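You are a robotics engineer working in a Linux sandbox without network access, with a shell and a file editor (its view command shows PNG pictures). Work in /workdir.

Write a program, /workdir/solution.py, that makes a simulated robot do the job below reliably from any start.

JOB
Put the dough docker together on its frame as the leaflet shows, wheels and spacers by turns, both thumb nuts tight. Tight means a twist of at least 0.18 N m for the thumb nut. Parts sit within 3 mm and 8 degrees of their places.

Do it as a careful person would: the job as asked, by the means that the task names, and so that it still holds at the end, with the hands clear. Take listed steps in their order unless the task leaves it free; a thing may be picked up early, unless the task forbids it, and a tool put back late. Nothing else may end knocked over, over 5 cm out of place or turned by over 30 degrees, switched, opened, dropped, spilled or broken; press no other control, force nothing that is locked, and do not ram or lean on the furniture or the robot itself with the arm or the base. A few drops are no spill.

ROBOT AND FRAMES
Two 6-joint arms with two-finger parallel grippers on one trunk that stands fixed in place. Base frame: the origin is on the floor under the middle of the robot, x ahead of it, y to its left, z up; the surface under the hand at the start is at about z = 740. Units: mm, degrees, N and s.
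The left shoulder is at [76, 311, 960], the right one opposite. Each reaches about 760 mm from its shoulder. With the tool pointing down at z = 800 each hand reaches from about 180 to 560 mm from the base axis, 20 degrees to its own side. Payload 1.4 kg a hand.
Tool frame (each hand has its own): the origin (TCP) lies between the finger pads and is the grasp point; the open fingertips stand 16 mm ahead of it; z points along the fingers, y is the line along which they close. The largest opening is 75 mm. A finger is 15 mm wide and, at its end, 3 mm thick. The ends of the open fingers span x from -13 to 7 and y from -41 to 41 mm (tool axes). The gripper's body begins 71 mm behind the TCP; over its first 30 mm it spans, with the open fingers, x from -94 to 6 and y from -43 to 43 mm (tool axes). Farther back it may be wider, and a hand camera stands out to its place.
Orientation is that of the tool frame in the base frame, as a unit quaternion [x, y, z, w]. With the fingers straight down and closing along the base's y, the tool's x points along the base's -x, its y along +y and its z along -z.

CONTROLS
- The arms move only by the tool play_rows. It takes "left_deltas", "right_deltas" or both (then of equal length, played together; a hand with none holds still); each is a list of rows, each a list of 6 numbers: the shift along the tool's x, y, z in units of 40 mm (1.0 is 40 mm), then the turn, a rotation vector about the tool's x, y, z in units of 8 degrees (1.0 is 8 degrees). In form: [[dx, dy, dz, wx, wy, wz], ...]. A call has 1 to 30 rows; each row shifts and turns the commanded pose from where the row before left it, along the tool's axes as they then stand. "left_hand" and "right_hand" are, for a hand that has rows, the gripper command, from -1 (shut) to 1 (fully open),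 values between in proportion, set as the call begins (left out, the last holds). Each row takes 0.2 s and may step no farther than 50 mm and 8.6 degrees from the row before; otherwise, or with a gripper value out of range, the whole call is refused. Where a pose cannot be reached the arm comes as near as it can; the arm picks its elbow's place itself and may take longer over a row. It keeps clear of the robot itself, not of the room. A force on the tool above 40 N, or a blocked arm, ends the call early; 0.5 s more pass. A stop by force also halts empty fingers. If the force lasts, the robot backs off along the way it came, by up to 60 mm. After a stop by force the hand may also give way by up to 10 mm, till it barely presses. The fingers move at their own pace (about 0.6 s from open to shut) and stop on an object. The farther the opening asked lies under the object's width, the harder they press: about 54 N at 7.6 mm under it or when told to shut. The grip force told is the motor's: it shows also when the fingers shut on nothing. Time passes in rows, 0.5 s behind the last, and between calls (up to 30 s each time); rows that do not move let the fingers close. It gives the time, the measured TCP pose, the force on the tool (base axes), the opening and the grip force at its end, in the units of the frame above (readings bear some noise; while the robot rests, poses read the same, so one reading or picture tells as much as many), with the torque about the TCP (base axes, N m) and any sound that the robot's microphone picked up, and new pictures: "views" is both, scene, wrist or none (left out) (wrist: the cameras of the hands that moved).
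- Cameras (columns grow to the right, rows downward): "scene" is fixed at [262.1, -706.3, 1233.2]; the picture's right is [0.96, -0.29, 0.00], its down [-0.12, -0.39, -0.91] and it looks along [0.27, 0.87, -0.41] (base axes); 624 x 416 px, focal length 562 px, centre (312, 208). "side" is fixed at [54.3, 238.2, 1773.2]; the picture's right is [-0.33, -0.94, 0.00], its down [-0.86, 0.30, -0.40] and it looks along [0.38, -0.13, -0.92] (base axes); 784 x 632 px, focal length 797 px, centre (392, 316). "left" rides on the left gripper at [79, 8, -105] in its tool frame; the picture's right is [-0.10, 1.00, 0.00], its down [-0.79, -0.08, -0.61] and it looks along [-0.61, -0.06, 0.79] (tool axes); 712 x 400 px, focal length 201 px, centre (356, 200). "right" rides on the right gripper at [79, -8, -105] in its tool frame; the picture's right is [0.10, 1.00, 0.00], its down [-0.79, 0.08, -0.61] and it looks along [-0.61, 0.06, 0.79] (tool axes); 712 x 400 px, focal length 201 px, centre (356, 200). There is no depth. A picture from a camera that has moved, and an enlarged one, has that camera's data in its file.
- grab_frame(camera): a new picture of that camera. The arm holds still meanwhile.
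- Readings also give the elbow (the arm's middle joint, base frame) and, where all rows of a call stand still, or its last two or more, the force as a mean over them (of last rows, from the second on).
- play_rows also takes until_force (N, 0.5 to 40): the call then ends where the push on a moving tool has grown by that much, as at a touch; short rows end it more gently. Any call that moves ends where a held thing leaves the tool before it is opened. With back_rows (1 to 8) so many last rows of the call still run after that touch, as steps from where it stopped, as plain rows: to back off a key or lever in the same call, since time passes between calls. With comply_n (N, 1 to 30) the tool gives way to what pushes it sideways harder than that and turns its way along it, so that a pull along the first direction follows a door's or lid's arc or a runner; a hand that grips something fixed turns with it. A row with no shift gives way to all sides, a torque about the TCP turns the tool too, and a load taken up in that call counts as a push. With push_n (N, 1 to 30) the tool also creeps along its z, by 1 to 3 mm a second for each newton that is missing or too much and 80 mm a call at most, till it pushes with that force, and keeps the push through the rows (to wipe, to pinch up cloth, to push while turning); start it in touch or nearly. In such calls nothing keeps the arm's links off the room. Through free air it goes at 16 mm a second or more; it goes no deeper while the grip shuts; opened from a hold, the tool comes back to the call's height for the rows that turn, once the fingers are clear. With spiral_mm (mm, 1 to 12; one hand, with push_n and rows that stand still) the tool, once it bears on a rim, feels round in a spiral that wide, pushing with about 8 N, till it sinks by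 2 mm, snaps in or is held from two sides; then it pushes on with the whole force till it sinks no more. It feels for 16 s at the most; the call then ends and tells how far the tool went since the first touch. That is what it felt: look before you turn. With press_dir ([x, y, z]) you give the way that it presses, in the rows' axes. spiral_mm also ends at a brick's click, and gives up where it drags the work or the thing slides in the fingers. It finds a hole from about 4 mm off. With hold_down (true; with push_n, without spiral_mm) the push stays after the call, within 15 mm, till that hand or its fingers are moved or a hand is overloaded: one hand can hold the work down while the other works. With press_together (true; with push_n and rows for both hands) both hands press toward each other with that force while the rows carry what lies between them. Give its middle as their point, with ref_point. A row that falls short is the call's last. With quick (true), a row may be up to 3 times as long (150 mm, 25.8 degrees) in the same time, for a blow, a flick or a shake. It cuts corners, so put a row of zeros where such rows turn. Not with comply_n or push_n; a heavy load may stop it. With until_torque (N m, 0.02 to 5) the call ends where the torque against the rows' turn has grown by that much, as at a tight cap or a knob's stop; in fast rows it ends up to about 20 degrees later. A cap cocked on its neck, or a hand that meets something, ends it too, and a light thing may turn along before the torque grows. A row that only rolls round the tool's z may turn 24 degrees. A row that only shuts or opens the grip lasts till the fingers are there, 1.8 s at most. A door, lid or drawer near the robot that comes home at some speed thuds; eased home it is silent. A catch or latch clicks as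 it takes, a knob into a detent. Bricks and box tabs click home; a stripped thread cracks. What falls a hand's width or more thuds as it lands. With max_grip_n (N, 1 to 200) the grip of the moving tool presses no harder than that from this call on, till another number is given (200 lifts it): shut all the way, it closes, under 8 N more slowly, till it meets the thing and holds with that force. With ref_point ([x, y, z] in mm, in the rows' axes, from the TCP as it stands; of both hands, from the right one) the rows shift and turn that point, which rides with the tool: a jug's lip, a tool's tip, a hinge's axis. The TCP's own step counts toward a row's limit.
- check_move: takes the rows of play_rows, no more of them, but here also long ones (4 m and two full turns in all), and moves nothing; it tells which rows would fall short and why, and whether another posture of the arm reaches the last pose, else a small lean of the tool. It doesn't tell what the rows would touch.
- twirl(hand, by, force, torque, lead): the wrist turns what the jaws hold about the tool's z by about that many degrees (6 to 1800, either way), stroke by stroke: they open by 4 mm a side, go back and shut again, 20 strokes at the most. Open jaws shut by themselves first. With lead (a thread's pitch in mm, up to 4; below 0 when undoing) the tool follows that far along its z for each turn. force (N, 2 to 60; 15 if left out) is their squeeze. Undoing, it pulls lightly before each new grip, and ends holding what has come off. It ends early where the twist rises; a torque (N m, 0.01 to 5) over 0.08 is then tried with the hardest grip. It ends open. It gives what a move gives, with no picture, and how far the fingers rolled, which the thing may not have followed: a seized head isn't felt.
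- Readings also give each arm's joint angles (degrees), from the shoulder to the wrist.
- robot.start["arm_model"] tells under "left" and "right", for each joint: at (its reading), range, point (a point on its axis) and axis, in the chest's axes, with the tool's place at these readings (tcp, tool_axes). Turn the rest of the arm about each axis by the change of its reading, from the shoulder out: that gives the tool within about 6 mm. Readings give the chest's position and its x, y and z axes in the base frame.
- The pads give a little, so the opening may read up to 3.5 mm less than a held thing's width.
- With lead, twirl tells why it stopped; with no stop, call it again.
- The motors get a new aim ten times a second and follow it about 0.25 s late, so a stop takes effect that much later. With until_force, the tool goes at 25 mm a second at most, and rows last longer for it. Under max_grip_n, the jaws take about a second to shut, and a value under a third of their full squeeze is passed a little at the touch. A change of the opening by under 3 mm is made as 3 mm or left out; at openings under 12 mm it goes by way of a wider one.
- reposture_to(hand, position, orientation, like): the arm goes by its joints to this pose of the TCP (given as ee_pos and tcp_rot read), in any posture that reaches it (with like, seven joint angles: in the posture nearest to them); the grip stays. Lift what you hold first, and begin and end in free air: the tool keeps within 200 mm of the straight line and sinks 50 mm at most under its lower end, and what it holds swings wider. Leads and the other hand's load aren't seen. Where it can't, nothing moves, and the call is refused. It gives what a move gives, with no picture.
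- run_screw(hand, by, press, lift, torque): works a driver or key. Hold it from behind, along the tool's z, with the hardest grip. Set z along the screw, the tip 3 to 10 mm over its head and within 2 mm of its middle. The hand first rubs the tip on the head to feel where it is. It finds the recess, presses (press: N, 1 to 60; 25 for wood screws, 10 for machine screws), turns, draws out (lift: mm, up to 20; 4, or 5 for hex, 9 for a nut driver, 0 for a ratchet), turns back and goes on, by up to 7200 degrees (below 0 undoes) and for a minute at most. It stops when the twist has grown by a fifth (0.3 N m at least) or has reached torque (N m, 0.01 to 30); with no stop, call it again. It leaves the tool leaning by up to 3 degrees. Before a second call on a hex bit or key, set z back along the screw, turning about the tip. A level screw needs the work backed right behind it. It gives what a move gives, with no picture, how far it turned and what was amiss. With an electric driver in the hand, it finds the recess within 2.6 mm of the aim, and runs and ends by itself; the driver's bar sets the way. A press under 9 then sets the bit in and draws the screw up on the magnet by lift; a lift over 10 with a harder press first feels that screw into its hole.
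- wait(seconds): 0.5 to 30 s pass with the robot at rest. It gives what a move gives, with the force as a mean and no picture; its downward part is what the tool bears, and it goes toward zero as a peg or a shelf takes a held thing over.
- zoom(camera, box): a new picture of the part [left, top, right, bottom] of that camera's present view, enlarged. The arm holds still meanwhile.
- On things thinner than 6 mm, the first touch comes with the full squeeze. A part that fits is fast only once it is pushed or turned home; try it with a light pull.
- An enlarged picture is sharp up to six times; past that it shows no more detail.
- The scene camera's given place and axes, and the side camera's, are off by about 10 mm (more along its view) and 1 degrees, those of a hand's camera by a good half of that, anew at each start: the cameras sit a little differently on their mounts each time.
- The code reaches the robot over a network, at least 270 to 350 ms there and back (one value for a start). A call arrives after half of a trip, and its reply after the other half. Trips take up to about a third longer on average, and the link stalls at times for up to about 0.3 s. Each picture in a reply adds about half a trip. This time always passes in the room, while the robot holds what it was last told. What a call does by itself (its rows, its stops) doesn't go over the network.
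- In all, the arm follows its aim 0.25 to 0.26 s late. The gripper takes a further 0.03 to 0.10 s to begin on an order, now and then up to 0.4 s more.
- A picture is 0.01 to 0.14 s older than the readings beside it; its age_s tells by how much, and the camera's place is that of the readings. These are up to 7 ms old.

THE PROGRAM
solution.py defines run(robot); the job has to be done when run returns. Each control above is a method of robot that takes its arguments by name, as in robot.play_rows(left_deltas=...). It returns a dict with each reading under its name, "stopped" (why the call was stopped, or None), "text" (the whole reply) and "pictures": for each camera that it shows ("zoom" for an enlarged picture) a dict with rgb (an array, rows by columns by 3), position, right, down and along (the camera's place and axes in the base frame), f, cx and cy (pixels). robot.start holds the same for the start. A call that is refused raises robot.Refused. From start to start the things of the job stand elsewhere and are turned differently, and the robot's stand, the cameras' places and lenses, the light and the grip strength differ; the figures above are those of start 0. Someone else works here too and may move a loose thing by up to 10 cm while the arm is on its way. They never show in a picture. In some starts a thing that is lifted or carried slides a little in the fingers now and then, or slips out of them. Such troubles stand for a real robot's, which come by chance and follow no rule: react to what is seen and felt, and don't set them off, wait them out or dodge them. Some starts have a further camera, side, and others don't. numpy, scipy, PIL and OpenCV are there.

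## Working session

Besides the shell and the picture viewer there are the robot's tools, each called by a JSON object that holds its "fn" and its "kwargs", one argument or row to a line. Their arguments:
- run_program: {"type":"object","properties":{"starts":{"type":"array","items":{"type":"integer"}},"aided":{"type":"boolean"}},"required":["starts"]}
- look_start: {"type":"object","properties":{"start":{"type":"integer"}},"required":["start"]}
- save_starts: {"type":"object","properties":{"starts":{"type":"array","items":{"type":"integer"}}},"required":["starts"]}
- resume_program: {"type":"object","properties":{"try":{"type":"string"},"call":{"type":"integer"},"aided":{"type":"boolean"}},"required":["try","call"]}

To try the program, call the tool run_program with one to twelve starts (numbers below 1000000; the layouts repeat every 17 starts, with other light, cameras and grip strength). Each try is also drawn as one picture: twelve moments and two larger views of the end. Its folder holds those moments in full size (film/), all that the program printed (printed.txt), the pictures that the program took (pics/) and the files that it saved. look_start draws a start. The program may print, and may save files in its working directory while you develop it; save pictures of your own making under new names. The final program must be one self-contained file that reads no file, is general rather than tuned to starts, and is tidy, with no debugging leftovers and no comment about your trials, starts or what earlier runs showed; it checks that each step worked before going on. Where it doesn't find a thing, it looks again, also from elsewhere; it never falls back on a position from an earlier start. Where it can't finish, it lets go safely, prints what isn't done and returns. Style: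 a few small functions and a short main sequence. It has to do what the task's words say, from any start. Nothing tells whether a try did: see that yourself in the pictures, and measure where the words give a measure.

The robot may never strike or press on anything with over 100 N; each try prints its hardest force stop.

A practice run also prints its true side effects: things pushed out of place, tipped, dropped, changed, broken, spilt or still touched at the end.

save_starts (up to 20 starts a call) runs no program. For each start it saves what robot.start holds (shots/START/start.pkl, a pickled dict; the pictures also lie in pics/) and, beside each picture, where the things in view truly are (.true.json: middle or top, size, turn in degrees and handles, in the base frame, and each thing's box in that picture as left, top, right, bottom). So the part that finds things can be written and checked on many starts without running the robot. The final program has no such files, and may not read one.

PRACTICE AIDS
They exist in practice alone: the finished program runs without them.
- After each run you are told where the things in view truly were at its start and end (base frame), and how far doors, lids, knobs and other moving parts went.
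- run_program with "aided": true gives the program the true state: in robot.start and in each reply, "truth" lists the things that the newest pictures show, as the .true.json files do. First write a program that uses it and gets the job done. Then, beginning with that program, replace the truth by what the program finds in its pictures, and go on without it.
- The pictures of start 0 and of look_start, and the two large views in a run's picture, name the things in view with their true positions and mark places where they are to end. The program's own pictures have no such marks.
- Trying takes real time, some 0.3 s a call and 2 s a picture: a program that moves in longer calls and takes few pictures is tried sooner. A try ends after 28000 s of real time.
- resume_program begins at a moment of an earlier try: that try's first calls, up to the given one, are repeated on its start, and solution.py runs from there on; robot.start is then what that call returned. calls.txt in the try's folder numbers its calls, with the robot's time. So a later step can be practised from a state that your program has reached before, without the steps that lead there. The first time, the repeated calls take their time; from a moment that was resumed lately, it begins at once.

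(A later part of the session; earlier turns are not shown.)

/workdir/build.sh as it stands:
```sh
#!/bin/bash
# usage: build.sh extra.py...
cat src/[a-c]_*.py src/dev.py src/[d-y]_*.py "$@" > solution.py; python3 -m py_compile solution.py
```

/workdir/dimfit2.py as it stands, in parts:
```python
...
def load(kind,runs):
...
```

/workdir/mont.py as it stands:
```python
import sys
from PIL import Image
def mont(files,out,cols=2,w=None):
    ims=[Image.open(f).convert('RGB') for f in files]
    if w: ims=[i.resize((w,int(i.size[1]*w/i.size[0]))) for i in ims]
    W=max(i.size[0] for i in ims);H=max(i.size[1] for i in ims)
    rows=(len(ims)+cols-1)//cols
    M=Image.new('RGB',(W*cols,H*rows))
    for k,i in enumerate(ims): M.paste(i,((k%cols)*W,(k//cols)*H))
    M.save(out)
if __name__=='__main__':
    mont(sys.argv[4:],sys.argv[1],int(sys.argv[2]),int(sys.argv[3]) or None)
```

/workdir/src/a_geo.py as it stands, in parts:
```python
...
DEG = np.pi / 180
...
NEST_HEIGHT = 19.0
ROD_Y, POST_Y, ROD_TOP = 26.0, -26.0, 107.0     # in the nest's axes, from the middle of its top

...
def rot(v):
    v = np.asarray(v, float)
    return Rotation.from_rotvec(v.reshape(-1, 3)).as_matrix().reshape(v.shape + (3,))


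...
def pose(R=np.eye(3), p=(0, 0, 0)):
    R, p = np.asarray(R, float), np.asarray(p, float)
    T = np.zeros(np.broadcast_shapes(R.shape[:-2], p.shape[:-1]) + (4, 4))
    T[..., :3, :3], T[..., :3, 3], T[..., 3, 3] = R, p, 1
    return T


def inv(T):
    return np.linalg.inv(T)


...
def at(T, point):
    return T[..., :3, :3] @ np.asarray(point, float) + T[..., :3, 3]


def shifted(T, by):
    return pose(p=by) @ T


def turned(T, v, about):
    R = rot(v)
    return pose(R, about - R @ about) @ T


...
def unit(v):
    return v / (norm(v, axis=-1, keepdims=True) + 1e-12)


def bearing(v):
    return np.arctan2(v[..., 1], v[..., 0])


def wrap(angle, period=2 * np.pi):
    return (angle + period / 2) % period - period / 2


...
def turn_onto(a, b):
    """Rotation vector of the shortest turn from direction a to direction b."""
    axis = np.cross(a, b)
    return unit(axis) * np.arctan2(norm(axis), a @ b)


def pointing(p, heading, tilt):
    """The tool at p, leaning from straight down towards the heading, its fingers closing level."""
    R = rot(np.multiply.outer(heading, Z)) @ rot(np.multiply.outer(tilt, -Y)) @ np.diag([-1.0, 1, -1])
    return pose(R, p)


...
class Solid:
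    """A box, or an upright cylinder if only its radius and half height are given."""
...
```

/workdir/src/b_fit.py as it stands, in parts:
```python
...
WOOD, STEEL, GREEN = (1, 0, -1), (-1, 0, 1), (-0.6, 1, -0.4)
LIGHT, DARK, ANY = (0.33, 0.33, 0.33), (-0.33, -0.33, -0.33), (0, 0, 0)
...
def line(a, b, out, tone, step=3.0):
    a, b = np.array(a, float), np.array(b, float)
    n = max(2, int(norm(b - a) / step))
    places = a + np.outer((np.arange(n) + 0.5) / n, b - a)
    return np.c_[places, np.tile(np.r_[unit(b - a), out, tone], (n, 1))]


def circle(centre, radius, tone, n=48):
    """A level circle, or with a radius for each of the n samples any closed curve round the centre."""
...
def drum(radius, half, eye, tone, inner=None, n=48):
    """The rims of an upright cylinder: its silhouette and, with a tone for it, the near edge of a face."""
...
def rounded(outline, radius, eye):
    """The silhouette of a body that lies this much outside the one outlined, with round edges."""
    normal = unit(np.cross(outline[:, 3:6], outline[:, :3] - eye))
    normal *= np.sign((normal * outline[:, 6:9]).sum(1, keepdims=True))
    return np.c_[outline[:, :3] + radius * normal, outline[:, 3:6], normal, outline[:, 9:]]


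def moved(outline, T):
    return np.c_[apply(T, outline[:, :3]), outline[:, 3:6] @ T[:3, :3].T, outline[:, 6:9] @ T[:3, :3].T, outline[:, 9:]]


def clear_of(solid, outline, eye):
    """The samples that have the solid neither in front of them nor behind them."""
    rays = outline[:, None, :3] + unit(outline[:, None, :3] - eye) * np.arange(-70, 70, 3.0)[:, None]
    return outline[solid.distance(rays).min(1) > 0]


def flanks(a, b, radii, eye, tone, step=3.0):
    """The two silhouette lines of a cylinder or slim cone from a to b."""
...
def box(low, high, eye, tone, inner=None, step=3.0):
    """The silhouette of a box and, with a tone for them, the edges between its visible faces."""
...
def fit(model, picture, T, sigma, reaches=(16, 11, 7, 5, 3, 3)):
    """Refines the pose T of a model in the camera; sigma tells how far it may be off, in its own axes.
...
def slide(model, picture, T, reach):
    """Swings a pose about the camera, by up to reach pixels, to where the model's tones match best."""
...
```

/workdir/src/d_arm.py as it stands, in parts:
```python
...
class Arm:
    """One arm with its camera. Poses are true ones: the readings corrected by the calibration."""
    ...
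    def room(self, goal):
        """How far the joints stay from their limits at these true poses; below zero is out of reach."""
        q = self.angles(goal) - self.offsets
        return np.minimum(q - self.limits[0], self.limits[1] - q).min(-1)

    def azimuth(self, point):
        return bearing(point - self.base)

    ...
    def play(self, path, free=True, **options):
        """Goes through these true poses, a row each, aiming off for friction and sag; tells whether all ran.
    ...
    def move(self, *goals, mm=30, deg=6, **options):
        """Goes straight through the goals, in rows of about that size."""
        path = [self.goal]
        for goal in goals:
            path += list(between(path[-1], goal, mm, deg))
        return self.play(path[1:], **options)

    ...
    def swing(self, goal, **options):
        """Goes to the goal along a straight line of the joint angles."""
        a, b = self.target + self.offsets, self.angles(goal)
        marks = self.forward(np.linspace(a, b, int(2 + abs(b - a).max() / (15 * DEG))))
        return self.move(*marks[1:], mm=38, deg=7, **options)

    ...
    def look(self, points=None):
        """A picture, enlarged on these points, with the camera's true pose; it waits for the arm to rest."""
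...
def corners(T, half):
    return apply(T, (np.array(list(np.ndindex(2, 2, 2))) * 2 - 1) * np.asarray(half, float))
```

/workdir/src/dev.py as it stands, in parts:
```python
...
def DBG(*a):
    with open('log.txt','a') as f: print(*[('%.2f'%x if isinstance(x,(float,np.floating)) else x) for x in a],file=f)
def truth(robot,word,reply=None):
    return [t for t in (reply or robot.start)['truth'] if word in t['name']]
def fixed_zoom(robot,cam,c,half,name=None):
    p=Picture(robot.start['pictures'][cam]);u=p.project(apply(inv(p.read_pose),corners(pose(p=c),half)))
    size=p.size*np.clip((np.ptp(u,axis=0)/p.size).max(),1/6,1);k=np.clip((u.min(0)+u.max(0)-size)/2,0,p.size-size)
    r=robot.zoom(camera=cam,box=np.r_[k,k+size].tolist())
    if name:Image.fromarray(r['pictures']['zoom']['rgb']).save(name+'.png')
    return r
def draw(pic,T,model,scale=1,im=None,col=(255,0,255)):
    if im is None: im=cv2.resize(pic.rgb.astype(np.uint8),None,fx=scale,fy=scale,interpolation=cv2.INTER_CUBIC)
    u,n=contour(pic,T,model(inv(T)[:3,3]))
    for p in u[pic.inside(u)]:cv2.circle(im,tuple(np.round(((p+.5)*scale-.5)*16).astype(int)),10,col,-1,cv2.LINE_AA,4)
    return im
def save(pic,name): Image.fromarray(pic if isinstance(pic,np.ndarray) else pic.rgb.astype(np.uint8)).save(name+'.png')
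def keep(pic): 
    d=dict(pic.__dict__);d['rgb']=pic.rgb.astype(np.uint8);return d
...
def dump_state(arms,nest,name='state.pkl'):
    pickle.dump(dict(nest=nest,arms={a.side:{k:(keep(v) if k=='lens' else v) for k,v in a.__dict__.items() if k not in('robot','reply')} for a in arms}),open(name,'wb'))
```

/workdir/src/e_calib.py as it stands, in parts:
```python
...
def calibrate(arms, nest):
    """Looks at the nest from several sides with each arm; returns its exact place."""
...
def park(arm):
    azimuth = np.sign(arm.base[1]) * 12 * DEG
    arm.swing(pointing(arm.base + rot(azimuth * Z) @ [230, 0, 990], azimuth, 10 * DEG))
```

View /workdir/a.png

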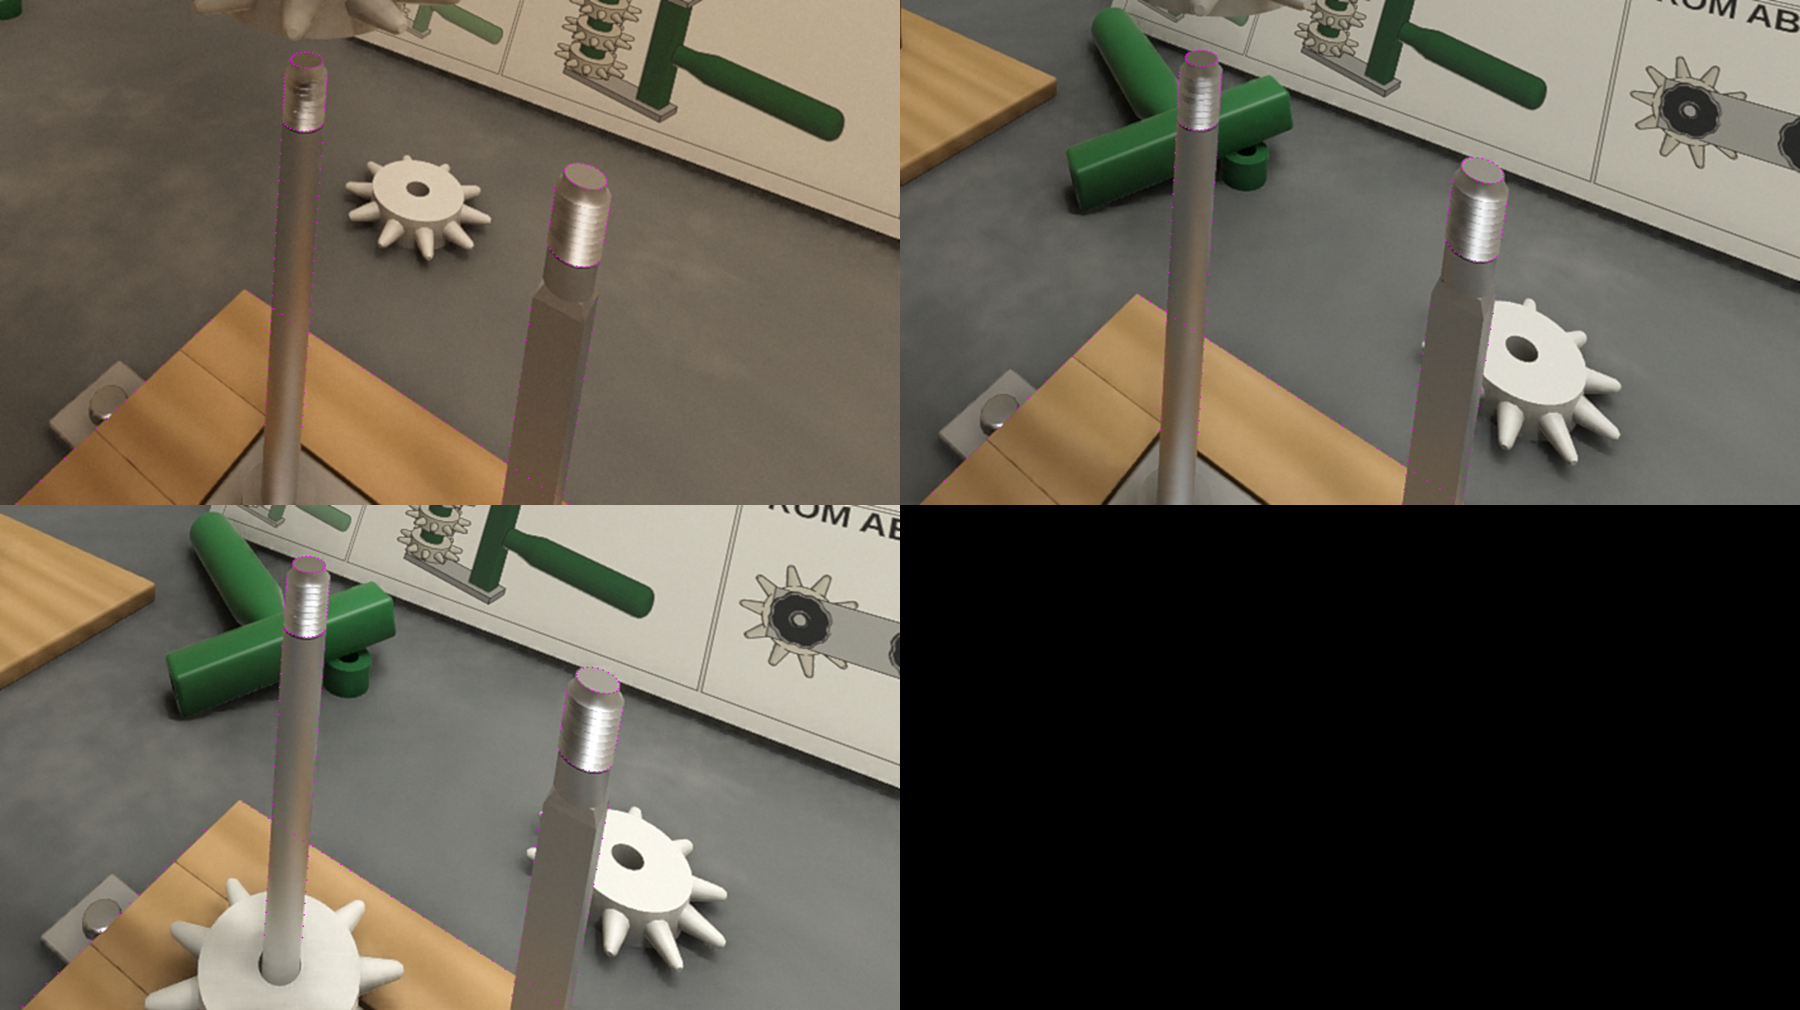

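```bash
cd /workdir; mkdir -p old; cp src/c_parts.py src/c_models.py old/; rm src/c_parts.py
sed -i 's/ROD_Y, POST_Y, ROD_TOP = 26.0, -26.0, 107.0 /ROD_Y, POST_Y, STUD_TOP = 26.0, -26.0, 107.5/' src/a_geo.py
cat > src/c_models.py <<'E'
# ---------------------------------------------------------------- outlines of the things, as seen from an eye

def nest_outline(eye):
    rows = []
    for s in (-1, 1):
        x, tone = (40.3 * s, LIGHT) if s * eye[0] > 40 else (39.4 * s, WOOD)
        rows.append(line([x, -70, 0], [x, 70, 0], s * X, tone))
        y, tone = (71.0 * s, LIGHT) if s * eye[1] > 71 else (70.8 * s, WOOD)
        rows.append(line([-39, y, 0], [39, y, 0], s * Y, tone))
        rows.append(line([13.3 * s, -39, 0], [13.3 * s, 39, 0], s * X, STEEL))
        rows.append(line([-13, 39.9 * s, 0], [13, 39.9 * s, 0], s * Y, STEEL))
    return np.vstack(rows + [post_outline(eye), flanks([0, ROD_Y, 4], [0, ROD_Y, 92], 3.98, eye, ANY)])


def post_outline(eye):
    edges = box([-4, POST_Y - 4, 2], [4, POST_Y + 4, 86], eye, ANY)
    return edges[abs(edges[:, 5]) > 0.9]


def stud_outline(eye, y):
    foot = circle([0, y, STUD_TOP - 12.4], 3.98, ANY, 32)
    return np.vstack([circle([0, y, STUD_TOP], 3, ANY, 24), flanks([0, y, 97], [0, y, 105], 3.98, eye, ANY, 0.8),
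                      foot[(unit(eye - foot[:, :3]) * foot[:, 6:9]).sum(1) > 0.2]])


def finger_outline(opening):
    rows = []
    for s in (-1, 1):
        def place(x, thickness, z):
            return x, s * (opening / 2 + thickness), z
        rows += [line(place(5.06, 0.8, 13.6), place(5.06, 2.2, 13.6), X + Z, DARK, 0.3),
                 line(place(5.0, 3.49, 10), place(5.29, 7.62, -13.7), s * Y, DARK, 1.5),
                 line(place(5.29, 7.62, -13.7), place(5.6, 16.34, -35), s * Y, DARK, 1.5),
                 line(place(-7.86, 0, 13.17), place(-40.66, 1.47, -25), -s * Y, DARK, 2)]
    return np.vstack(rows)


def bore(centre, radius, half, eye, tone):
    """The mouth of a hole on the face that is turned to the eye, if there is one."""
    return circle(centre + np.sign(eye[2]) * half * Z, radius, tone, 32)[:32 * (abs(eye[2]) > half + 8)]


def wheel_outline(eye):
    spikes = []
    for out in rot(np.outer(range(10), 36 * DEG * Z)) @ X:
        view = unit(25.83 * out - eye)
        side = unit(np.cross(view, out))
        end = np.cross(side, view)
        tip = 25.83 * out + 1.68 * end
        spikes += [flanks(18.5 * out, 25.83 * out, (3.15, 1.68), eye, LIGHT, 1.4),
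                   line(tip - 0.3 * side, tip + 0.3 * side, end, LIGHT)]
    hub = drum(17, 6, eye, LIGHT, ANY, 90)
    return np.vstack([clear_of(Solid((17, 6)), np.vstack(spikes), eye), hub[hub[:, 2] * eye[2] > 0],
                      bore(0, 4.41, 6, eye, DARK)])


def spacer_outline(eye):
    return np.vstack([drum(9.44, 6, eye, GREEN, ANY, 64), flanks(-5.5 * Z, 5.5 * Z, 9.44, eye, GREEN, 0.9),
                      bore(0, 4.43, 6, eye, DARK)])


def nut_outline(eye):
    lobes = 12.3 - 0.69 * np.maximum(0, np.cos(np.arange(96) * 30 * DEG) + 0.29)
    boss = drum(8.76, 9.1, eye, WOOD)
    boss = boss[boss[:, 2] < 0]
    return np.vstack([rounded(drum(lobes, 3.67, eye, DARK, n=96), 1.8, eye),
                      flanks(-4.5 * Z, 4.5 * Z, 13.9, eye, DARK, 1.2),
                      clear_of(Solid((14.1, 5.5)), boss, eye) if eye[2] > -5.5 else boss,
                      bore(0, 4.23, 5.47 if eye[2] > 0 else 9.1, eye, ANY)])


def plate_outline(eye):
    half = np.array([12.7, 38.7, 2.3])
    return np.vstack([box(-half, half, eye, ANY, ANY, 1.7)] + [bore(y * Y, 4.8, 2.37, eye, ANY) for y in (-26, 26)])


def handle_outline(eye):
    """The tube lies along z, the grip along x."""
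    half, along = np.array([6.52, 6.52, 42.5]), pose(rot(90 * DEG * Y))
    tube = rounded(box(-half, half, eye, GREEN, step=2.3), 2.6, eye)
    own = at(inv(along), eye)
    end = drum(6.1, 113.4, own, GREEN, n=32)
    grip = np.vstack([flanks(17.9 * Z, 34.1 * Z, (7.75, 11.3), own, GREEN, 2.3),
                      flanks(34.1 * Z, 113.4 * Z, 11.3, own, GREEN, 2.3), rounded(end[end[:, 2] > 0], 5.2, own)])
    mouth = [line(R @ [4.5, -4, 0], R @ [4.5, 4, 0], R @ X, DARK, 1.6) for R in rot(np.outer(range(4), 90 * DEG * Z))]
    mouth = moved(np.vstack(mouth), pose(p=np.sign(eye[2]) * 45.1 * Z))[:20 * (abs(eye[2]) > 70)]
    return np.vstack([clear_of(Solid((11.3, 48), along @ pose(p=60 * Z)), tube, eye),
                      clear_of(Solid(half + 1), moved(grip, along), eye), mouth])


E
cat > explib.py <<'E'
PICS=[]
def locate(arm,model,P,doubt,size,phases=(0,),name=None,sig=(.05,.05,.3),p=None):
    p=p or arm.look(corners(pose(p=P[:3,3]),[size+doubt,size+doubt,10]));best=(-1,None)
    for ph in phases:
        T=inv(p.pose)@P@(pose(rot(ph*DEG*Z)) if np.isscalar(ph) else ph)
        T=slide(model,p,T,p.f*doubt/T[2,3])
        for rs in((20,14,9),(9,5,3,3)):T,sh,_=fit(model,p,T,[8,8,8,*sig],rs)
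        if sh>=best[0]:best=(sh,T)
    if name:save(draw(p,best[1],model)[::-1,::-1].copy(),name);PICS.append(dict(name=name,pic=keep(p),T=best[1]))
    return p.pose@best[1],best[0]
def low_corner(t): return 5*np.sin(t)+13.5*np.cos(t)
def frame_outline(eye): return np.vstack([nest_outline(eye),stud_outline(eye,ROD_Y),stud_outline(eye,POST_Y)])
def local_nest(arm,nest,name=None,model=frame_outline):
    p=arm.look(corners(shifted(nest,90*Z),[10,35,25]))
    T,sh,_=fit(model,p,inv(p.pose)@nest,[3,3,3,.006,.006,.006],(12,9,7,5,3,3))
    if name:save(draw(p,T,model)[::-1,::-1].copy(),name);PICS.append(dict(name=name,pic=keep(p),T=T))
    return p.pose@T,sh
def ft(a): return np.array(a.reply[a.side+'_ft_force']),np.array(a.reply[a.side+'_wrist_torque']),a.reply['stopped'],[l for l in a.reply['text'].split('\n') if 'sound' in l.lower()]
E
cat > exp7.py <<'E'
def run(robot):
    F=np.array(truth(robot,'frame')[0]['centre'])
    l,a=arms=[Arm(robot,h) for h in('left','right')]
    for b in arms:park(b)
    nest=calibrate([a],pose(p=[F[0],F[1],759]));dump_state(arms,nest);off=nest[:3,3]-np.r_[F[:2],759]
    t=38*DEG;model=nut_outline
    c=min((np.array(x['centre']) for x in truth(robot,'nut')),key=lambda c:norm(c-[300,-50,746]))+off+2*Z
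    az=a.azimuth(c);a.swing(pointing(c+[0,0,170],az,t),opening=42);a.move(pointing(c+[0,0,50],az,t));DBG('miss',a.miss)
    P,sh=locate(a,model,pose(p=c),15,15,(0,15,30),'n0');DBG('nut',P[:3,3],sh)
    if sh<.5:
        DBG('moved');return
    grasp=lambda P:pointing(P[:3,3]+rot(az*Z)@[-6,0,low_corner(t)-6.5],az,t)
    G=grasp(P);a.move(shifted(G,20*Z));DBG('miss',a.miss);a.move(shifted(G,10*Z));DBG('miss',a.miss)
    P,sh=locate(a,model,P,5,15,name='n1');DBG('nut',P[:3,3],sh)
    G=grasp(P);a.move(G,mm=3);DBG('miss',a.miss)
    a.grip(0,6,max_grip_n=25);DBG('width',a.opening,a.reply['right_grasp_force'])
    held=inv(a.pose)@P;a.move(shifted(a.pose,40*Z),mm=15)
    W,sh=locate(a,model,a.pose@held,5,15,(0,15,30),'n2',(.1,.1,.3));DBG('in hand',sh,W[:3,3]-(a.pose@held)[:3,3],np.degrees(turn_onto((a.pose@held)[:3,2],W[:3,2])),a.opening)
    held=inv(a.pose)@W;a.move(shifted(a.pose,130*Z))
    y=POST_Y;tip=at(nest,[0,y,STUD_TOP]);az=a.azimuth(tip)
    R=pointing(tip,az,t)@held;R=turned(R,turn_onto(R[:3,2],Z),R[:3,3])
    goal=lambda up,h:pose(rot(h*Z)@R[:3,:3],tip+[0,0,9.1+up])@inv(held)
    hs=np.arange(-120,121,5)*DEG;ok=[h for h in hs if min(a.room(goal(u,h)) for u in(-15,10))>6*DEG];DBG('range',np.degrees([min(ok),max(ok)]))
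    h0,h1=min(max(ok),50*DEG),max(min(ok),-50*DEG)
    a.swing(goal(30,h0));DBG('miss',a.miss);a.move(goal(14,h0));DBG('miss',a.miss);a.move(goal(7,h0));DBG('miss',a.miss)
    N,sh=local_nest(a,nest,'s0');DBG('local',sh,at(N,[0,y,STUD_TOP])-tip);tip=at(N,[0,y,STUD_TOP])
    W,sh=locate(a,model,a.pose@held,4,15,name='n3');DBG('hover',sh,W[:3,3]-(a.pose@held)[:3,3],np.degrees(turn_onto(Z,W[:3,2])));held=inv(a.pose)@W
    R=turned(W,turn_onto(W[:3,2],Z),W[:3,3]);R=pose(rot(-h0*Z))@R
    e=lambda:(a.pose@held)[:3,3]-tip-9.1*Z
    for up in(3,0,-2,-4,-6):
        a.move(goal(up,h0),mm=2,free=up>0);DBG('down',up,e(),*ft(a));fixed_zoom(robot,'scene',tip,30,f'd{up}')
        if e()[2]-up>2.2:break
    z=e()[2]
    for k in range(14):
        if k:a.grip(0,6,max_grip_n=25)
        DBG('shut',k,a.opening,e(),*ft(a))
        for j,(u,v) in enumerate(((h0,(h0+h1)/2),((h0+h1)/2,h1))):
            a.play([goal(z-2,h) for h in np.linspace(u,v,8)[1:]],free=False);DBG('  turn',e(),*ft(a))
        fixed_zoom(robot,'scene',tip,30,f'k{k:02}a')
        a.grip(40,3);DBG('  open',e(),*ft(a))
        a.play([goal(z,h) for h in np.linspace(h1,h0,15)[1:]]);DBG('  back',e(),a.miss)
        fixed_zoom(robot,'scene',tip,30,f'k{k:02}b')
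        N,sh0=local_nest(a,nest,f'k{k:02}s');tip=at(N,[0,y,STUD_TOP])
        W,sh=locate(a,model,pose(p=tip+(9.1+z)*Z),4,15,(0,15,30),name=f'k{k:02}n');z=W[2,3]-tip[2]-9.1
        DBG('  nut',sh0,sh,W[:3,3]-tip-9.1*Z,np.degrees(turn_onto(Z,W[:3,2])),'phase',np.degrees(wrap(bearing(W[:3,0]),45*DEG)))
        if sh<.4 or abs(z)>16:break
        a.move(goal(z,h0))
    a.move(shifted(a.pose,70*Z),mm=10);park(a);pickle.dump(PICS,open('log.pkl','wb'))
E
./build.sh explib.py exp7.py
```

```text
(no output)
```

{"fn": "run_program", "kwargs": {
  "starts": [7,11],
  "aided": true
}}

```text
start 7: the program ran to its end; ended at 81 s after 60 calls; force stops 0; side effects: none; picture: runs/009_start7/film.png
truly, at the start (base frame, mm): spiked wheel middle [367.0, -127.0, 746.0], turned -43.0 degrees; spacer ring middle [509.0, 103.0, 746.0], turned 147.0 degrees; spiked wheel middle [609.0, -175.0, 746.0], turned 36.0 degrees; spacer ring middle [406.0, 17.0, 746.0], turned 134.0 degrees; spiked wheel middle [349.0, -296.0, 746.0], turned 124.0 degrees; spacer ring middle [354.0, 138.0, 746.0], turned -153.0 degrees; spiked wheel middle [450.0, -247.0, 746.0], turned 158.0 degrees; docker handle middle [570.0, 326.0, 761.0], turned 14.0 degrees; side plate middle [430.0, 326.0, 761.0], turned -90.0 degrees; thumb nut middle [414.0, 66.0, 747.0], turned 50.0 degrees; thumb nut middle [616.0, -62.0, 747.0], turned -125.0 degrees; dough docker frame middle [507.0, -60.0, 810.0], turned -90.0 degrees; mozzarella slice middle [460.0, -398.0, 754.0], turned -30.0 degrees; parts board middle [481.0, 276.0, 762.0], turned -90.0 degrees; black olive middle [526.0, -398.0, 757.0], turned 7.0 degrees; mozzarella slice middle [457.0, -462.0, 754.0], turned 30.0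 degrees
truly, at the end (base frame, mm): spiked wheel middle [367.0, -127.0, 746.0], turned -43.0 degrees; spacer ring middle [509.0, 103.0, 746.0], turned 147.0 degrees; spiked wheel middle [609.0, -175.0, 746.0], turned 36.0 degrees; spacer ring middle [406.0, 17.0, 746.0], turned 134.0 degrees; spiked wheel middle [349.0, -296.0, 746.0], turned 124.0 degrees; spacer ring middle [354.0, 138.0, 746.0], turned -153.0 degrees; spiked wheel middle [450.0, -247.0, 746.0], turned 158.0 degrees; docker handle middle [570.0, 326.0, 761.0], turned 14.0 degrees; side plate middle [430.0, 326.0, 761.0], turned -90.0 degrees; thumb nut middle [642.0, -102.0, 747.0], turned -168.0 degrees; thumb nut middle [616.0, -62.0, 747.0], turned -125.0 degrees; mozzarella slice middle [460.0, -398.0, 754.0], turned -30.0 degrees; mozzarella slice middle [457.0, -462.0, 754.0], turned 30.0 degrees; parts board middle [481.0, 276.0, 762.0], turned -90.0 degrees; black olive middle [526.0, -398.0, 757.0], turned 7.0 degrees; mushroom cap middle [523.0, -462.0, 756.0], turned 67.0 degrees

start 11: the program ran to its end; ended at 302 s after 194 calls; force stops 0; side effects: none; picture: runs/009_start11/film.png
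truly, at the start (base frame, mm): spiked wheel middle [515.0, -138.0, 746.0], turned -106.0 degrees; spacer ring middle [438.0, -23.0, 746.0], turned -55.0 degrees; spiked wheel middle [629.0, -149.0, 746.0], turned -62.0 degrees; spacer ring middle [462.0, 40.0, 746.0], turned -131.0 degrees; spiked wheel middle [374.0, -254.0, 746.0], turned 86.0 degrees; spacer ring middle [704.0, 179.0, 746.0], turned 107.0 degrees; spiked wheel middle [566.0, -246.0, 746.0], turned 171.0 degrees; docker handle middle [570.0, 364.0, 760.0], turned -100.0 degrees; side plate middle [503.0, 302.0, 761.0], turned -89.0 degrees; thumb nut middle [388.0, -8.0, 747.0], turned -22.0 degrees; thumb nut middle [507.0, 177.0, 757.0], turned 61.0 degrees; mozzarella slice middle [510.0, -348.0, 754.0], turned -30.0 degrees; dough docker frame middle [557.0, -10.0, 810.0], turned -90.0 degrees; mozzarella slice middle [507.0, -412.0, 754.0], turned 30.0 degrees; black olive middle [576.0, -348.0, 757.0], turned 7.0 degrees; parts board middle [554.0, 253.0, 762.0], turned -89.0 degrees
truly, at the end (base frame, mm): spiked wheel middle [515.0, -138.0, 746.0], turned -106.0 degrees; spacer ring middle [438.0, -23.0, 746.0], turned -55.0 degrees; spiked wheel middle [629.0, -149.0, 746.0], turned -62.0 degrees; spacer ring middle [462.0, 40.0, 746.0], turned -131.0 degrees; spiked wheel middle [374.0, -254.0, 746.0], turned 86.0 degrees; spacer ring middle [704.0, 179.0, 746.0], turned 107.0 degrees; spiked wheel middle [566.0, -246.0, 746.0], turned 171.0 degrees; docker handle middle [570.0, 364.0, 760.0], turned -100.0 degrees; side plate middle [503.0, 302.0, 761.0], turned -89.0 degrees; thumb nut middle [557.0, -36.0, 864.0], turned 56.0 degrees; thumb nut middle [507.0, 177.0, 757.0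], turned 61.0 degrees; mozzarella slice middle [510.0, -348.0, 754.0], turned -30.0 degrees; mozzarella slice middle [507.0, -412.0, 754.0], turned 30.0 degrees; black olive middle [576.0, -348.0, 757.0], turned 7.0 degrees; mushroom cap middle [573.0, -412.0, 756.0], turned 67.0 degrees; parts board middle [554.0, 253.0, 762.0], turned -89.0 degrees
```

```bash
cd /workdir; for s in 7 11; do sed 's/array//g' runs/009_start$s/log.txt | cut -c1-170 | head -75; echo; done
```

```text
calib [12.25  3.7   0.01] [([-0.02,  0.1 , -0.3 , -2.57, -0.78,  0.4 ])] rms 0.12
calib [ 2.31  0.62 -0.01] [([ 0.02,  0.21, -0.21, -3.23, -0.66,  0.78])] rms 0.54
miss [1.12 2.09 2.01]
nut [429.82  70.56 750.94] 0.81
miss [ 2.18 -2.02 -0.2 ]
miss [ 1.75 -1.21  0.68]
nut [427.98  71.51 751.01] 0.81
miss [-1.02  0.53 -0.19]
width 26.40 21.30
in hand 0.78 [-1.89 -0.52  0.06] [0.42 0.99 0.02] 26.40
range [-75.  75.]
miss [ 1.74 -0.14 -0.1 ]
miss [-0.51 -0.09  1.93]
miss [ 0.09 -0.3   0.43]
local 0.69 [ 1.21 -0.47  0.46]
hover 0.74 [ 0.07  0.24 -0.12] [-0.35  0.24  0.  ]
down 3 [-1.19 -0.39  4.3 ] [0.7 0.1 1.4] [-0.02  0.02  0.  ] None []
down 0 [-0.09  0.12  0.49] [-0.7  0.1  1.2] [-0.04  0.05  0.01] None []
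down -2 [0.32 0.22 0.02] [0.1 0.8 1.3] [-0.05  0.01  0.  ] None []
down -4 [1.53 0.73 0.22] [0.2 0.5 0.9] [-0.04  0.02 -0.02] None []
shut 0 26.40 [1.53 0.73 0.22] [0.2 0.5 0.9] [-0.04  0.02 -0.02] None []
  turn [ 1.74 -0.56  0.55] [5.8 1.6 0.3] [-0.02  0.05  0.  ] None []
  turn [ 1.45 -0.29 -0.07] [-2.6 -2.2 -0.3] [ 0.03 -0.07  0.04] None []
  open [ 0.43 -0.28 -0.01] [-0.7 -1.  -0.6] [-0.01  0.    0.02] None []
  back [-1.12  0.86  0.36] [-0.97  0.85  0.13]
  nut 0.85 0.25 [-1.3   0.05 -2.36] [-2.18 -0.14  0.  ] phase -7.63

calib [-3.02 -7.21 -0.03] [([ 0.08,  0.23,  0.54,  1.25,  2.32, -1.02])] rms 0.10
calib [-2.69 -0.07  0.02] [([-0.05, -0.07,  0.9 ,  1.33,  1.89, -2.1 ])] rms 0.68
miss [-0.09 -0.08  1.87]
nut [381.19 -12.93 750.36] 0.91
miss [-0.63 -0.77 -0.17]
miss [-0.75  0.26  0.43]
nut [380.4  -12.96 750.6 ] 0.88
miss [-0.02 -0.13 -0.42]
width 26.50 22.40
in hand 0.75 [-0.44 -0.53  0.21] [-0.19 -0.29 -0.  ] 26.50
range [-60.  60.]
miss [ 1.34 -0.19 -1.39]
miss [-0.   -1.05 -0.91]
miss [ 0.74 -0.67  2.  ]
local 0.64 [ 0.74 -0.24  1.44]
hover 0.76 [-0.16 -0.91  0.26] [-0.47  0.17  0.  ]
down 3 [-0.31 -0.44  1.46] [4.9 1.7 0.4] [-0.03  0.04 -0.01] None []
down 0 [-1.06  0.25 -0.42] [ 3.2  1.1 -0.3] [-0.02  0.   -0.01] None []
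down -2 [-0.76 -0.05 -1.03] [-1.5 -1.   0.3] [-0.04  0.01 -0.01] None []
down -4 [-0.47 -0.05 -1.02] [ 1.1 -0.8  1.8] [0.01 0.03 0.01] None []
shut 0 26.50 [-0.47 -0.05 -1.02] [ 1.1 -0.8  1.8] [0.01 0.03 0.01] None []
  turn [-2.54  0.53 -4.89] [ 1.5  0.2 -0.7] [0.03 0.02 0.06] None []
  turn [-2.45  1.87 -5.14] [-5.  -3.8 -0.9] [ 0.1  -0.03  0.02] None []
  open [-2.02  2.36 -4.12] [-0.8 -0.4  0.7] [0.02 0.04 0.03] None []
  back [-1.2   1.96  0.35] [-1.32  1.95  1.34]
  nut 0.42 0.81 [ 0.2   0.97 -5.05] [ 1.19 -0.31  0.  ] phase 4.15
shut 1 27.00 [ 0.08  0.85 -3.87] [ 0.2 -0.1  0.5] [-0.01  0.01 -0.02] None []
  turn [ 0.19 -0.35 -4.69] [-3.8 -2.2  1.8] [-0.13  0.02  0.09] None []
  turn [-1.26  0.97 -4.94] [-5.6 -4.7  0.1] [-0.06  0.03  0.09] None []
  open [-0.35  1.49 -4.62] [-0.8 -0.5  0.1] [-0.01  0.01  0.02] None []
  back [ 0.62  0.11 -5.39] [ 0.47  0.07 -0.41]
  nut 0.37 0.85 [-0.6  -3.28 -3.5 ] [ 1.11 -0.05  0.  ] phase -7.07
shut 2 27.00 [-0.48  0.93 -6.38] [ 0.9 -0.3  0. ] [-0.01 -0.03 -0.01] None []
  turn [-0.08 -0.33 -7.06] [-5.2 -1.8  0.4] [-0.05 -0.05  0.02] None []
  turn [-0.34 -1.27 -6.89] [-5.1 -5.8  0.3] [0.11 0.02 0.06] None []
  open [ 0.97 -0.83 -6.48] [2.4 0.6 1.1] [-0.01 -0.02  0.04] None []
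  back [ 0.33  0.84 -4.02] [ 0.2   0.78 -0.61]
  nut 0.39 0.82 [-0.46 -2.89 -4.03] [ 1.05 -0.02  0.  ] phase -15.12
shut 3 26.50 [ 0.06  0.72 -6.02] [-1.8 -1.3  0.1] [ 0.04 -0.07 -0.02] None []
  turn [ 2.25 -1.29 -5.8 ] [0.9 0.9 0. ] [ 0.   -0.09  0.01] None []
  turn [ 0.89 -1.58 -6.55] [-3.9 -3.7  0.3] [0.06 0.   0.08] None []
  open [ 0.46 -1.87 -7.08] [-6.6 -5.5 -1.2] [ 0.01 -0.06  0.02] None []
  back [-0.65 -0.15 -6.12] [-0.74 -0.15 -2.12]
  nut 0.42 0.90 [-0.4  -2.04 -4.73] [ 1.12 -0.08  0.  ] phase 18.86
shut 4 26.20 [-0.16  0.48 -6.12] [0.7 0.9 0. ] [ 0.02  0.03 -0.03] None []
  turn [ 0.44  0.56 -6.6 ] [0.2 0.2 0.7] [-0.05  0.09  0.03] None []
  turn [ 0.38 -1.11 -5.84] [ 1.  -0.6  0.1] [ 0.06 -0.02  0.05] None []
  open [ 0.68 -0.92 -6.21] [-0.8 -2.1 -0.1] [-0.02 -0.01  0.02] None []
  back [-0.16 -0.76 -5.35] [-0.25 -0.79 -0.68]
  nut 0.42 0.89 [-0.58 -3.18 -4.56] [ 1.15 -0.13  0.  ] phase 9.16
shut 5 27.00 [ 0.06  0.62 -7.05] [ 0.6 -0.2  1.3] [ 0.04  0.   -0.06] None []
  turn [ 0.26 -0.74 -7.52] [ 1.9 -0.3  0.3] [-0.07  0.02  0.07] None []
  turn [-0.61 -1.94 -6.97] [0.1 0.  0.4] [-0.02 -0.08  0.08] None []
  open [ 1.14 -0.71 -5.9 ] [-1.5 -2.7 -0.1] [ 0.   -0.01  0.02] None []
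  back [ 0.27  1.7  -3.68] [0.18 1.69 0.85]
  nut 0.39 0.83 [-0.39 -2.27 -5.11] [ 1.33 -0.31  0.  ] phase -0.94
shut 6 27.00 [-0.55 -0.46 -7.41] [-1.6 -0.3  0.3] [ 0.07 -0.02  0.01] None []
  turn [-0.64 -0.81 -8.03] [-0.8  0.4 -0.6] [-0.05 -0.04  0.08] None []
  turn [-1.   -1.16 -7.49] [-3.4 -3.1 -1. ] [ 0.05 -0.01  0.06] None []
  open [-0.37 -0.56 -7.06] [-1.8 -1.5 -0.1] [ 0.02  0.   -0.01] None []
  back [-0.47 -0.48 -4.56] [-0.58 -0.53  0.48]
  nut 0.40 0.84 [-0.6  -3.47 -5.05] [ 1.47 -0.24  0.  ] phase -10.79
shut 7 26.50 [-1.3   0.69 -6.01] [-1.1  0.2  0.5] [ 0.03 -0.02 -0.02] None []
  turn [ 0.57 -1.65 -5.76] [2.5 1.9 0.6] [-0.02  0.06  0.09] None []
  turn [-0.21 -2.53 -6.18] [-4.4 -3.5 -0.1] [ 0.02 -0.04  0.05] None []
  open [ 0.31 -1.38 -7.38] [-1.4 -1.7 -0.7] [0.01 0.02 0.03] None []
  back [-0.17  0.65 -5.2 ] [-0.27  0.66 -0.17]
  nut 0.38 0.81 [-0.6  -3.15 -5.66] [ 1.28  0.04 -0.  ] phase -19.86
shut 8 26.00 [-0.25 -0.44 -5.61] [ 1.3 -0.8 -0.1] [0.01 0.05 0.  ] None []
  turn [-0.55 -0.9  -5.79] [-1.3 -0.3  0.3] [-0.11  0.13  0.05] None []
  turn [-0.84 -2.27 -5.56] [-3.2 -2.3  0.9] [ 0.   -0.06  0.08] None []
  open [-0.83 -1.87 -5.46] [-1.5 -0.4 -0.3] [-0.05  0.03 -0.01] None []
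  back [ 0.62  0.14 -3.95] [0.49 0.09 1.63]
  nut 0.40 0.90 [-0.48 -2.63 -6.17] [ 1.15 -0.14  0.  ] phase 14.67
shut 9 26.50 [ 0.25 -0.42 -4.84] [1.4 0.3 0.5] [-0.03  0.01  0.  ] None []
```

```bash
cd /workdir; grep nut runs/009_start11/log.txt | tail -6; cd runs; python3 ../mont.py ../a.png 4 450 009_start7/{d0,d-4,k00a,k00b}.png 009_start11/{d0,d-4,k00a,k00b,k01a,k01b,k13a,k13b}.png 009_start11/{n3,s0,k05n,k05s}.png
```

```text
  nut 0.40 0.90 [-0.48 -2.63 -6.17] [ 1.15 -0.14  0.  ] phase 14.67
  nut 0.34 0.86 [ 1.36 -1.36 -8.16] [ 1.27 -0.09  0.  ] phase 4.63
  nut 0.36 0.81 [-0.22 -0.89 -8.13] [ 1.23 -0.28  0.  ] phase -5.59
  nut 0.38 0.83 [-0.46 -2.37 -7.91] [ 1.32 -0.11  0.  ] phase -14.55
  nut 0.34 0.89 [ 1.04 -1.54 -9.83] [ 1.42 -0.17  0.  ] phase 20.34
  nut 0.38 0.85 [ 0.48 -4.47 -8.41] [ 1.14 -0.22  0.  ] phase 10.50
```

View /workdir/a.png

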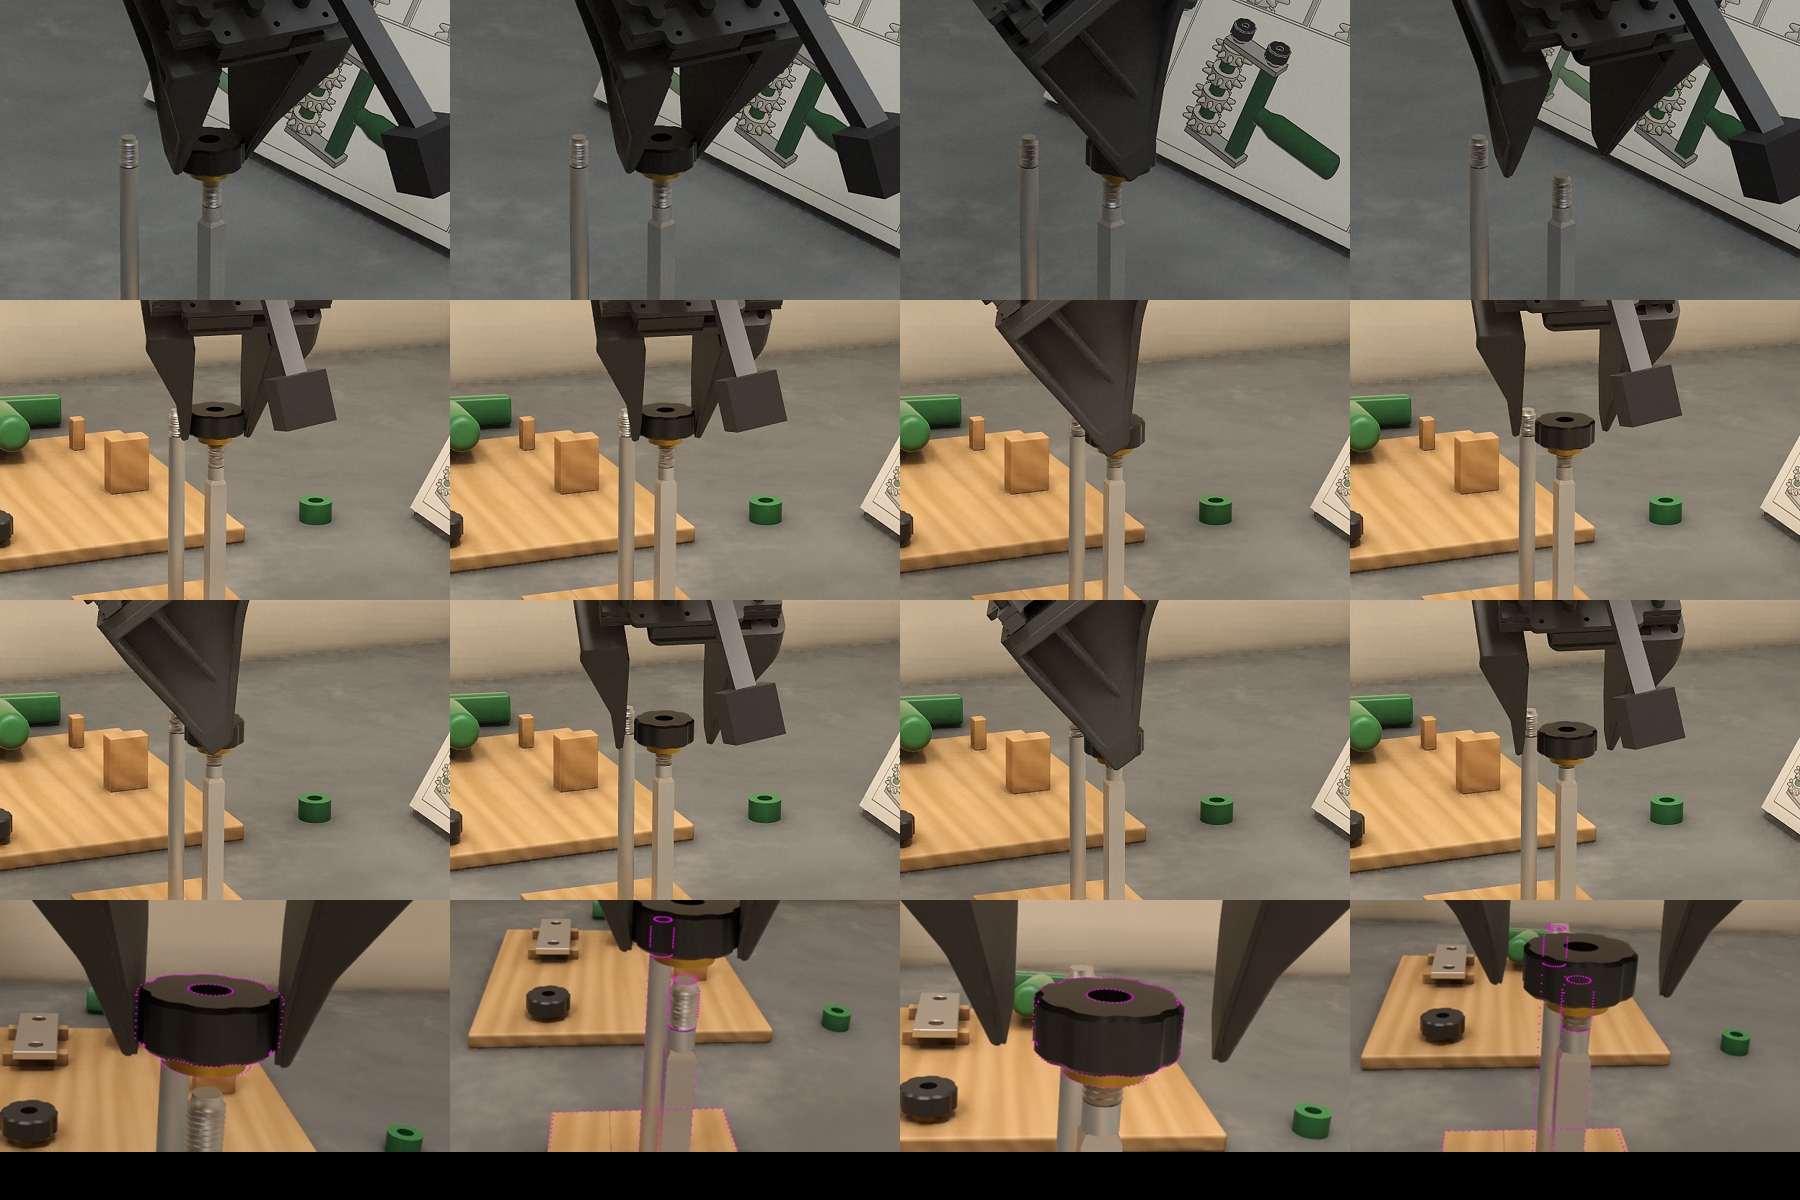

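```bash
cd /workdir
python3 - <<'E'
import json
for s in range(17):
    d=json.load(open(f'/workdir/shots/{s}/pics/000_scene.json'));print(s,d.get('position'),d.get('along'))
E
cat > exp8.py <<'E'
class Spy:
    def __init__(s,r): s.r=r;s.start=r.start;s.Refused=r.Refused;s.last=None
    def __getattr__(s,k):
        def f(**kw):
            x=getattr(s.r,k)(**kw)
            if x.get('truth'):s.last=x
            return x
        return f
def run(robot):
    robot=Spy(robot)
    F=np.array(truth(robot,'frame')[0]['centre'])
    l,a=arms=[Arm(robot,h) for h in('left','right')]
    for b in arms:park(b)
    nest=calibrate([a],pose(p=[F[0],F[1],759]));dump_state(arms,nest);off=nest[:3,3]-np.r_[F[:2],759]
    t=38*DEG;model=nut_outline
    c=min((np.array(x['centre']) for x in truth(robot,'nut')),key=lambda c:norm(c-[300,-50,746]))+off+2*Z
    az=a.azimuth(c);a.swing(pointing(c+[0,0,170],az,t),opening=42);a.move(pointing(c+[0,0,50],az,t))
    P,sh=locate(a,model,pose(p=c),15,15,(0,15,30),'n0');DBG('nut',P[:3,3],sh)
    if sh<.5:
        DBG('moved');return
    grasp=lambda P:pointing(P[:3,3]+rot(az*Z)@[-6,0,low_corner(t)-6],az,t)
    G=grasp(P);a.move(shifted(G,20*Z));a.move(shifted(G,10*Z))
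    P,sh=locate(a,model,P,5,15,name='n1');DBG('nut',P[:3,3],sh)
    G=grasp(P);a.move(G,mm=3);DBG('miss',a.miss)
    a.grip(0,6,max_grip_n=25);DBG('width',a.opening,a.reply['right_grasp_force'])
    held=inv(a.pose)@P;a.move(shifted(a.pose,40*Z),mm=15)
    W,sh=locate(a,model,a.pose@held,5,15,(0,15,30),'n2',(.1,.1,.3));DBG('in hand',sh,W[:3,3]-(a.pose@held)[:3,3],np.degrees(turn_onto((a.pose@held)[:3,2],W[:3,2])),a.opening)
    held=inv(a.pose)@W;a.move(shifted(a.pose,130*Z))
    y=POST_Y;tip=at(nest,[0,y,STUD_TOP]);az=a.azimuth(tip)
    R=pointing(tip,az,t)@held;R=turned(R,turn_onto(R[:3,2],Z),R[:3,3]);A=rot(az*Z)
    goal=lambda up,d=np.zeros(3):pose(R[:3,:3],tip+A@d+[0,0,9.1+up])@inv(held)
    e=lambda:A.T@((a.pose@held)[:3,3]-tip-9.1*Z)
    def tr():
        try:
            n=min((np.array(x['centre']) for x in truth(robot,'nut',robot.last)),key=lambda c:norm(c-tip));f=truth(robot,'frame',robot.last)[0]
            return A.T@(n-np.array(f['centre'])-[0,y,56.5+7.3]),f['tilt']
        except Exception as x:return np.full(3,np.nan),0
    a.swing(goal(30));a.move(goal(14));rng=np.random.default_rng(int(F[0]+F[1]+c[0]))
    for k in range(26):
        d=np.r_[rng.normal(0,.7,2),0]
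        a.move(goal(8,d));a.move(goal(2.5,d),mm=3)
        N,sh0=local_nest(a,nest,f's{k}');new=at(N,[0,y,STUD_TOP]);t0=tr()
        W,sh=locate(a,model,a.pose@held,3,15,name=f'h{k}');dh=A.T@(W[:3,3]-(a.pose@held)[:3,3]);held=inv(a.pose)@W
        dt=A.T@(new-tip);tip=new;e0=e();PICS[-1].update(truth=t0,A=A,est=e0,tool=a.pose)
        a.move(shifted(a.goal,-(e0[2]+5)*Z),mm=1.5,free=False);e1=e()
        p=a.look(corners(shifted(nest,90*Z),[10,35,25]));t1=tr();PICS.append(dict(name=f'd{k}',pic=keep(p),truth=t1))
        if k<4:fixed_zoom(robot,'scene',tip,30,f'z{k}')
        DBG(k,'sh',sh0,sh,'dtip',dt,'dheld',dh,'est',e0,'true',t0[0],'-> est',e1,'true',*t1,'IN' if e1[2]<-2.3 else '')
        a.move(shifted(a.pose,14*Z),mm=3)
    a.move(shifted(a.pose,70*Z),mm=10);pickle.dump(PICS,open('log.pkl','wb'))
E
./build.sh explib.py exp8.py
```

```text
0 [262.1, -706.3, 1233.2] [0.2682, 0.8738, -0.4056]
1 [106.6, -752.5, 1166.1] [0.4854, 0.8132, -0.3212]
2 [280.1, -823.2, 1187.2] [0.1882, 0.9082, -0.3739]
3 [114.6, -773.9, 1125.5] [0.4213, 0.8679, -0.2633]
4 [-23.2, -718.4, 1073.6] [0.6413, 0.7425, -0.1932]
5 [-145.6, -1074.3, 1266.1] [0.479, 0.8144, -0.3276]
6 [155.2, -719.0, 1210.1] [0.324, 0.8296, -0.4548]
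7 [-5.7, -652.5, 1199.5] [0.5485, 0.7286, -0.4102]
8 [209.0, -834.9, 1082.8] [0.2838, 0.9344, -0.2151]
9 [406.5, -717.9, 1247.5] [0.0826, 0.8789, -0.4699]
10 [419.3, -812.2, 1071.2] [0.0229, 0.9725, -0.2317]
11 [155.5, -1061.0, 1206.7] [0.3139, 0.9063, -0.2829]
12 [617.1, -1183.5, 1363.9] [-0.1395, 0.9196, -0.3672]
13 [32.6, -692.3, 1143.3] [0.5285, 0.7952, -0.2973]
14 [817.8, -889.2, 1138.5] [-0.4774, 0.8302, -0.288]
15 [86.6, -750.0, 1112.6] [0.474, 0.84, -0.2641]
16 [299.4, -774.9, 1182.9] [0.1687, 0.9107, -0.3771]
```

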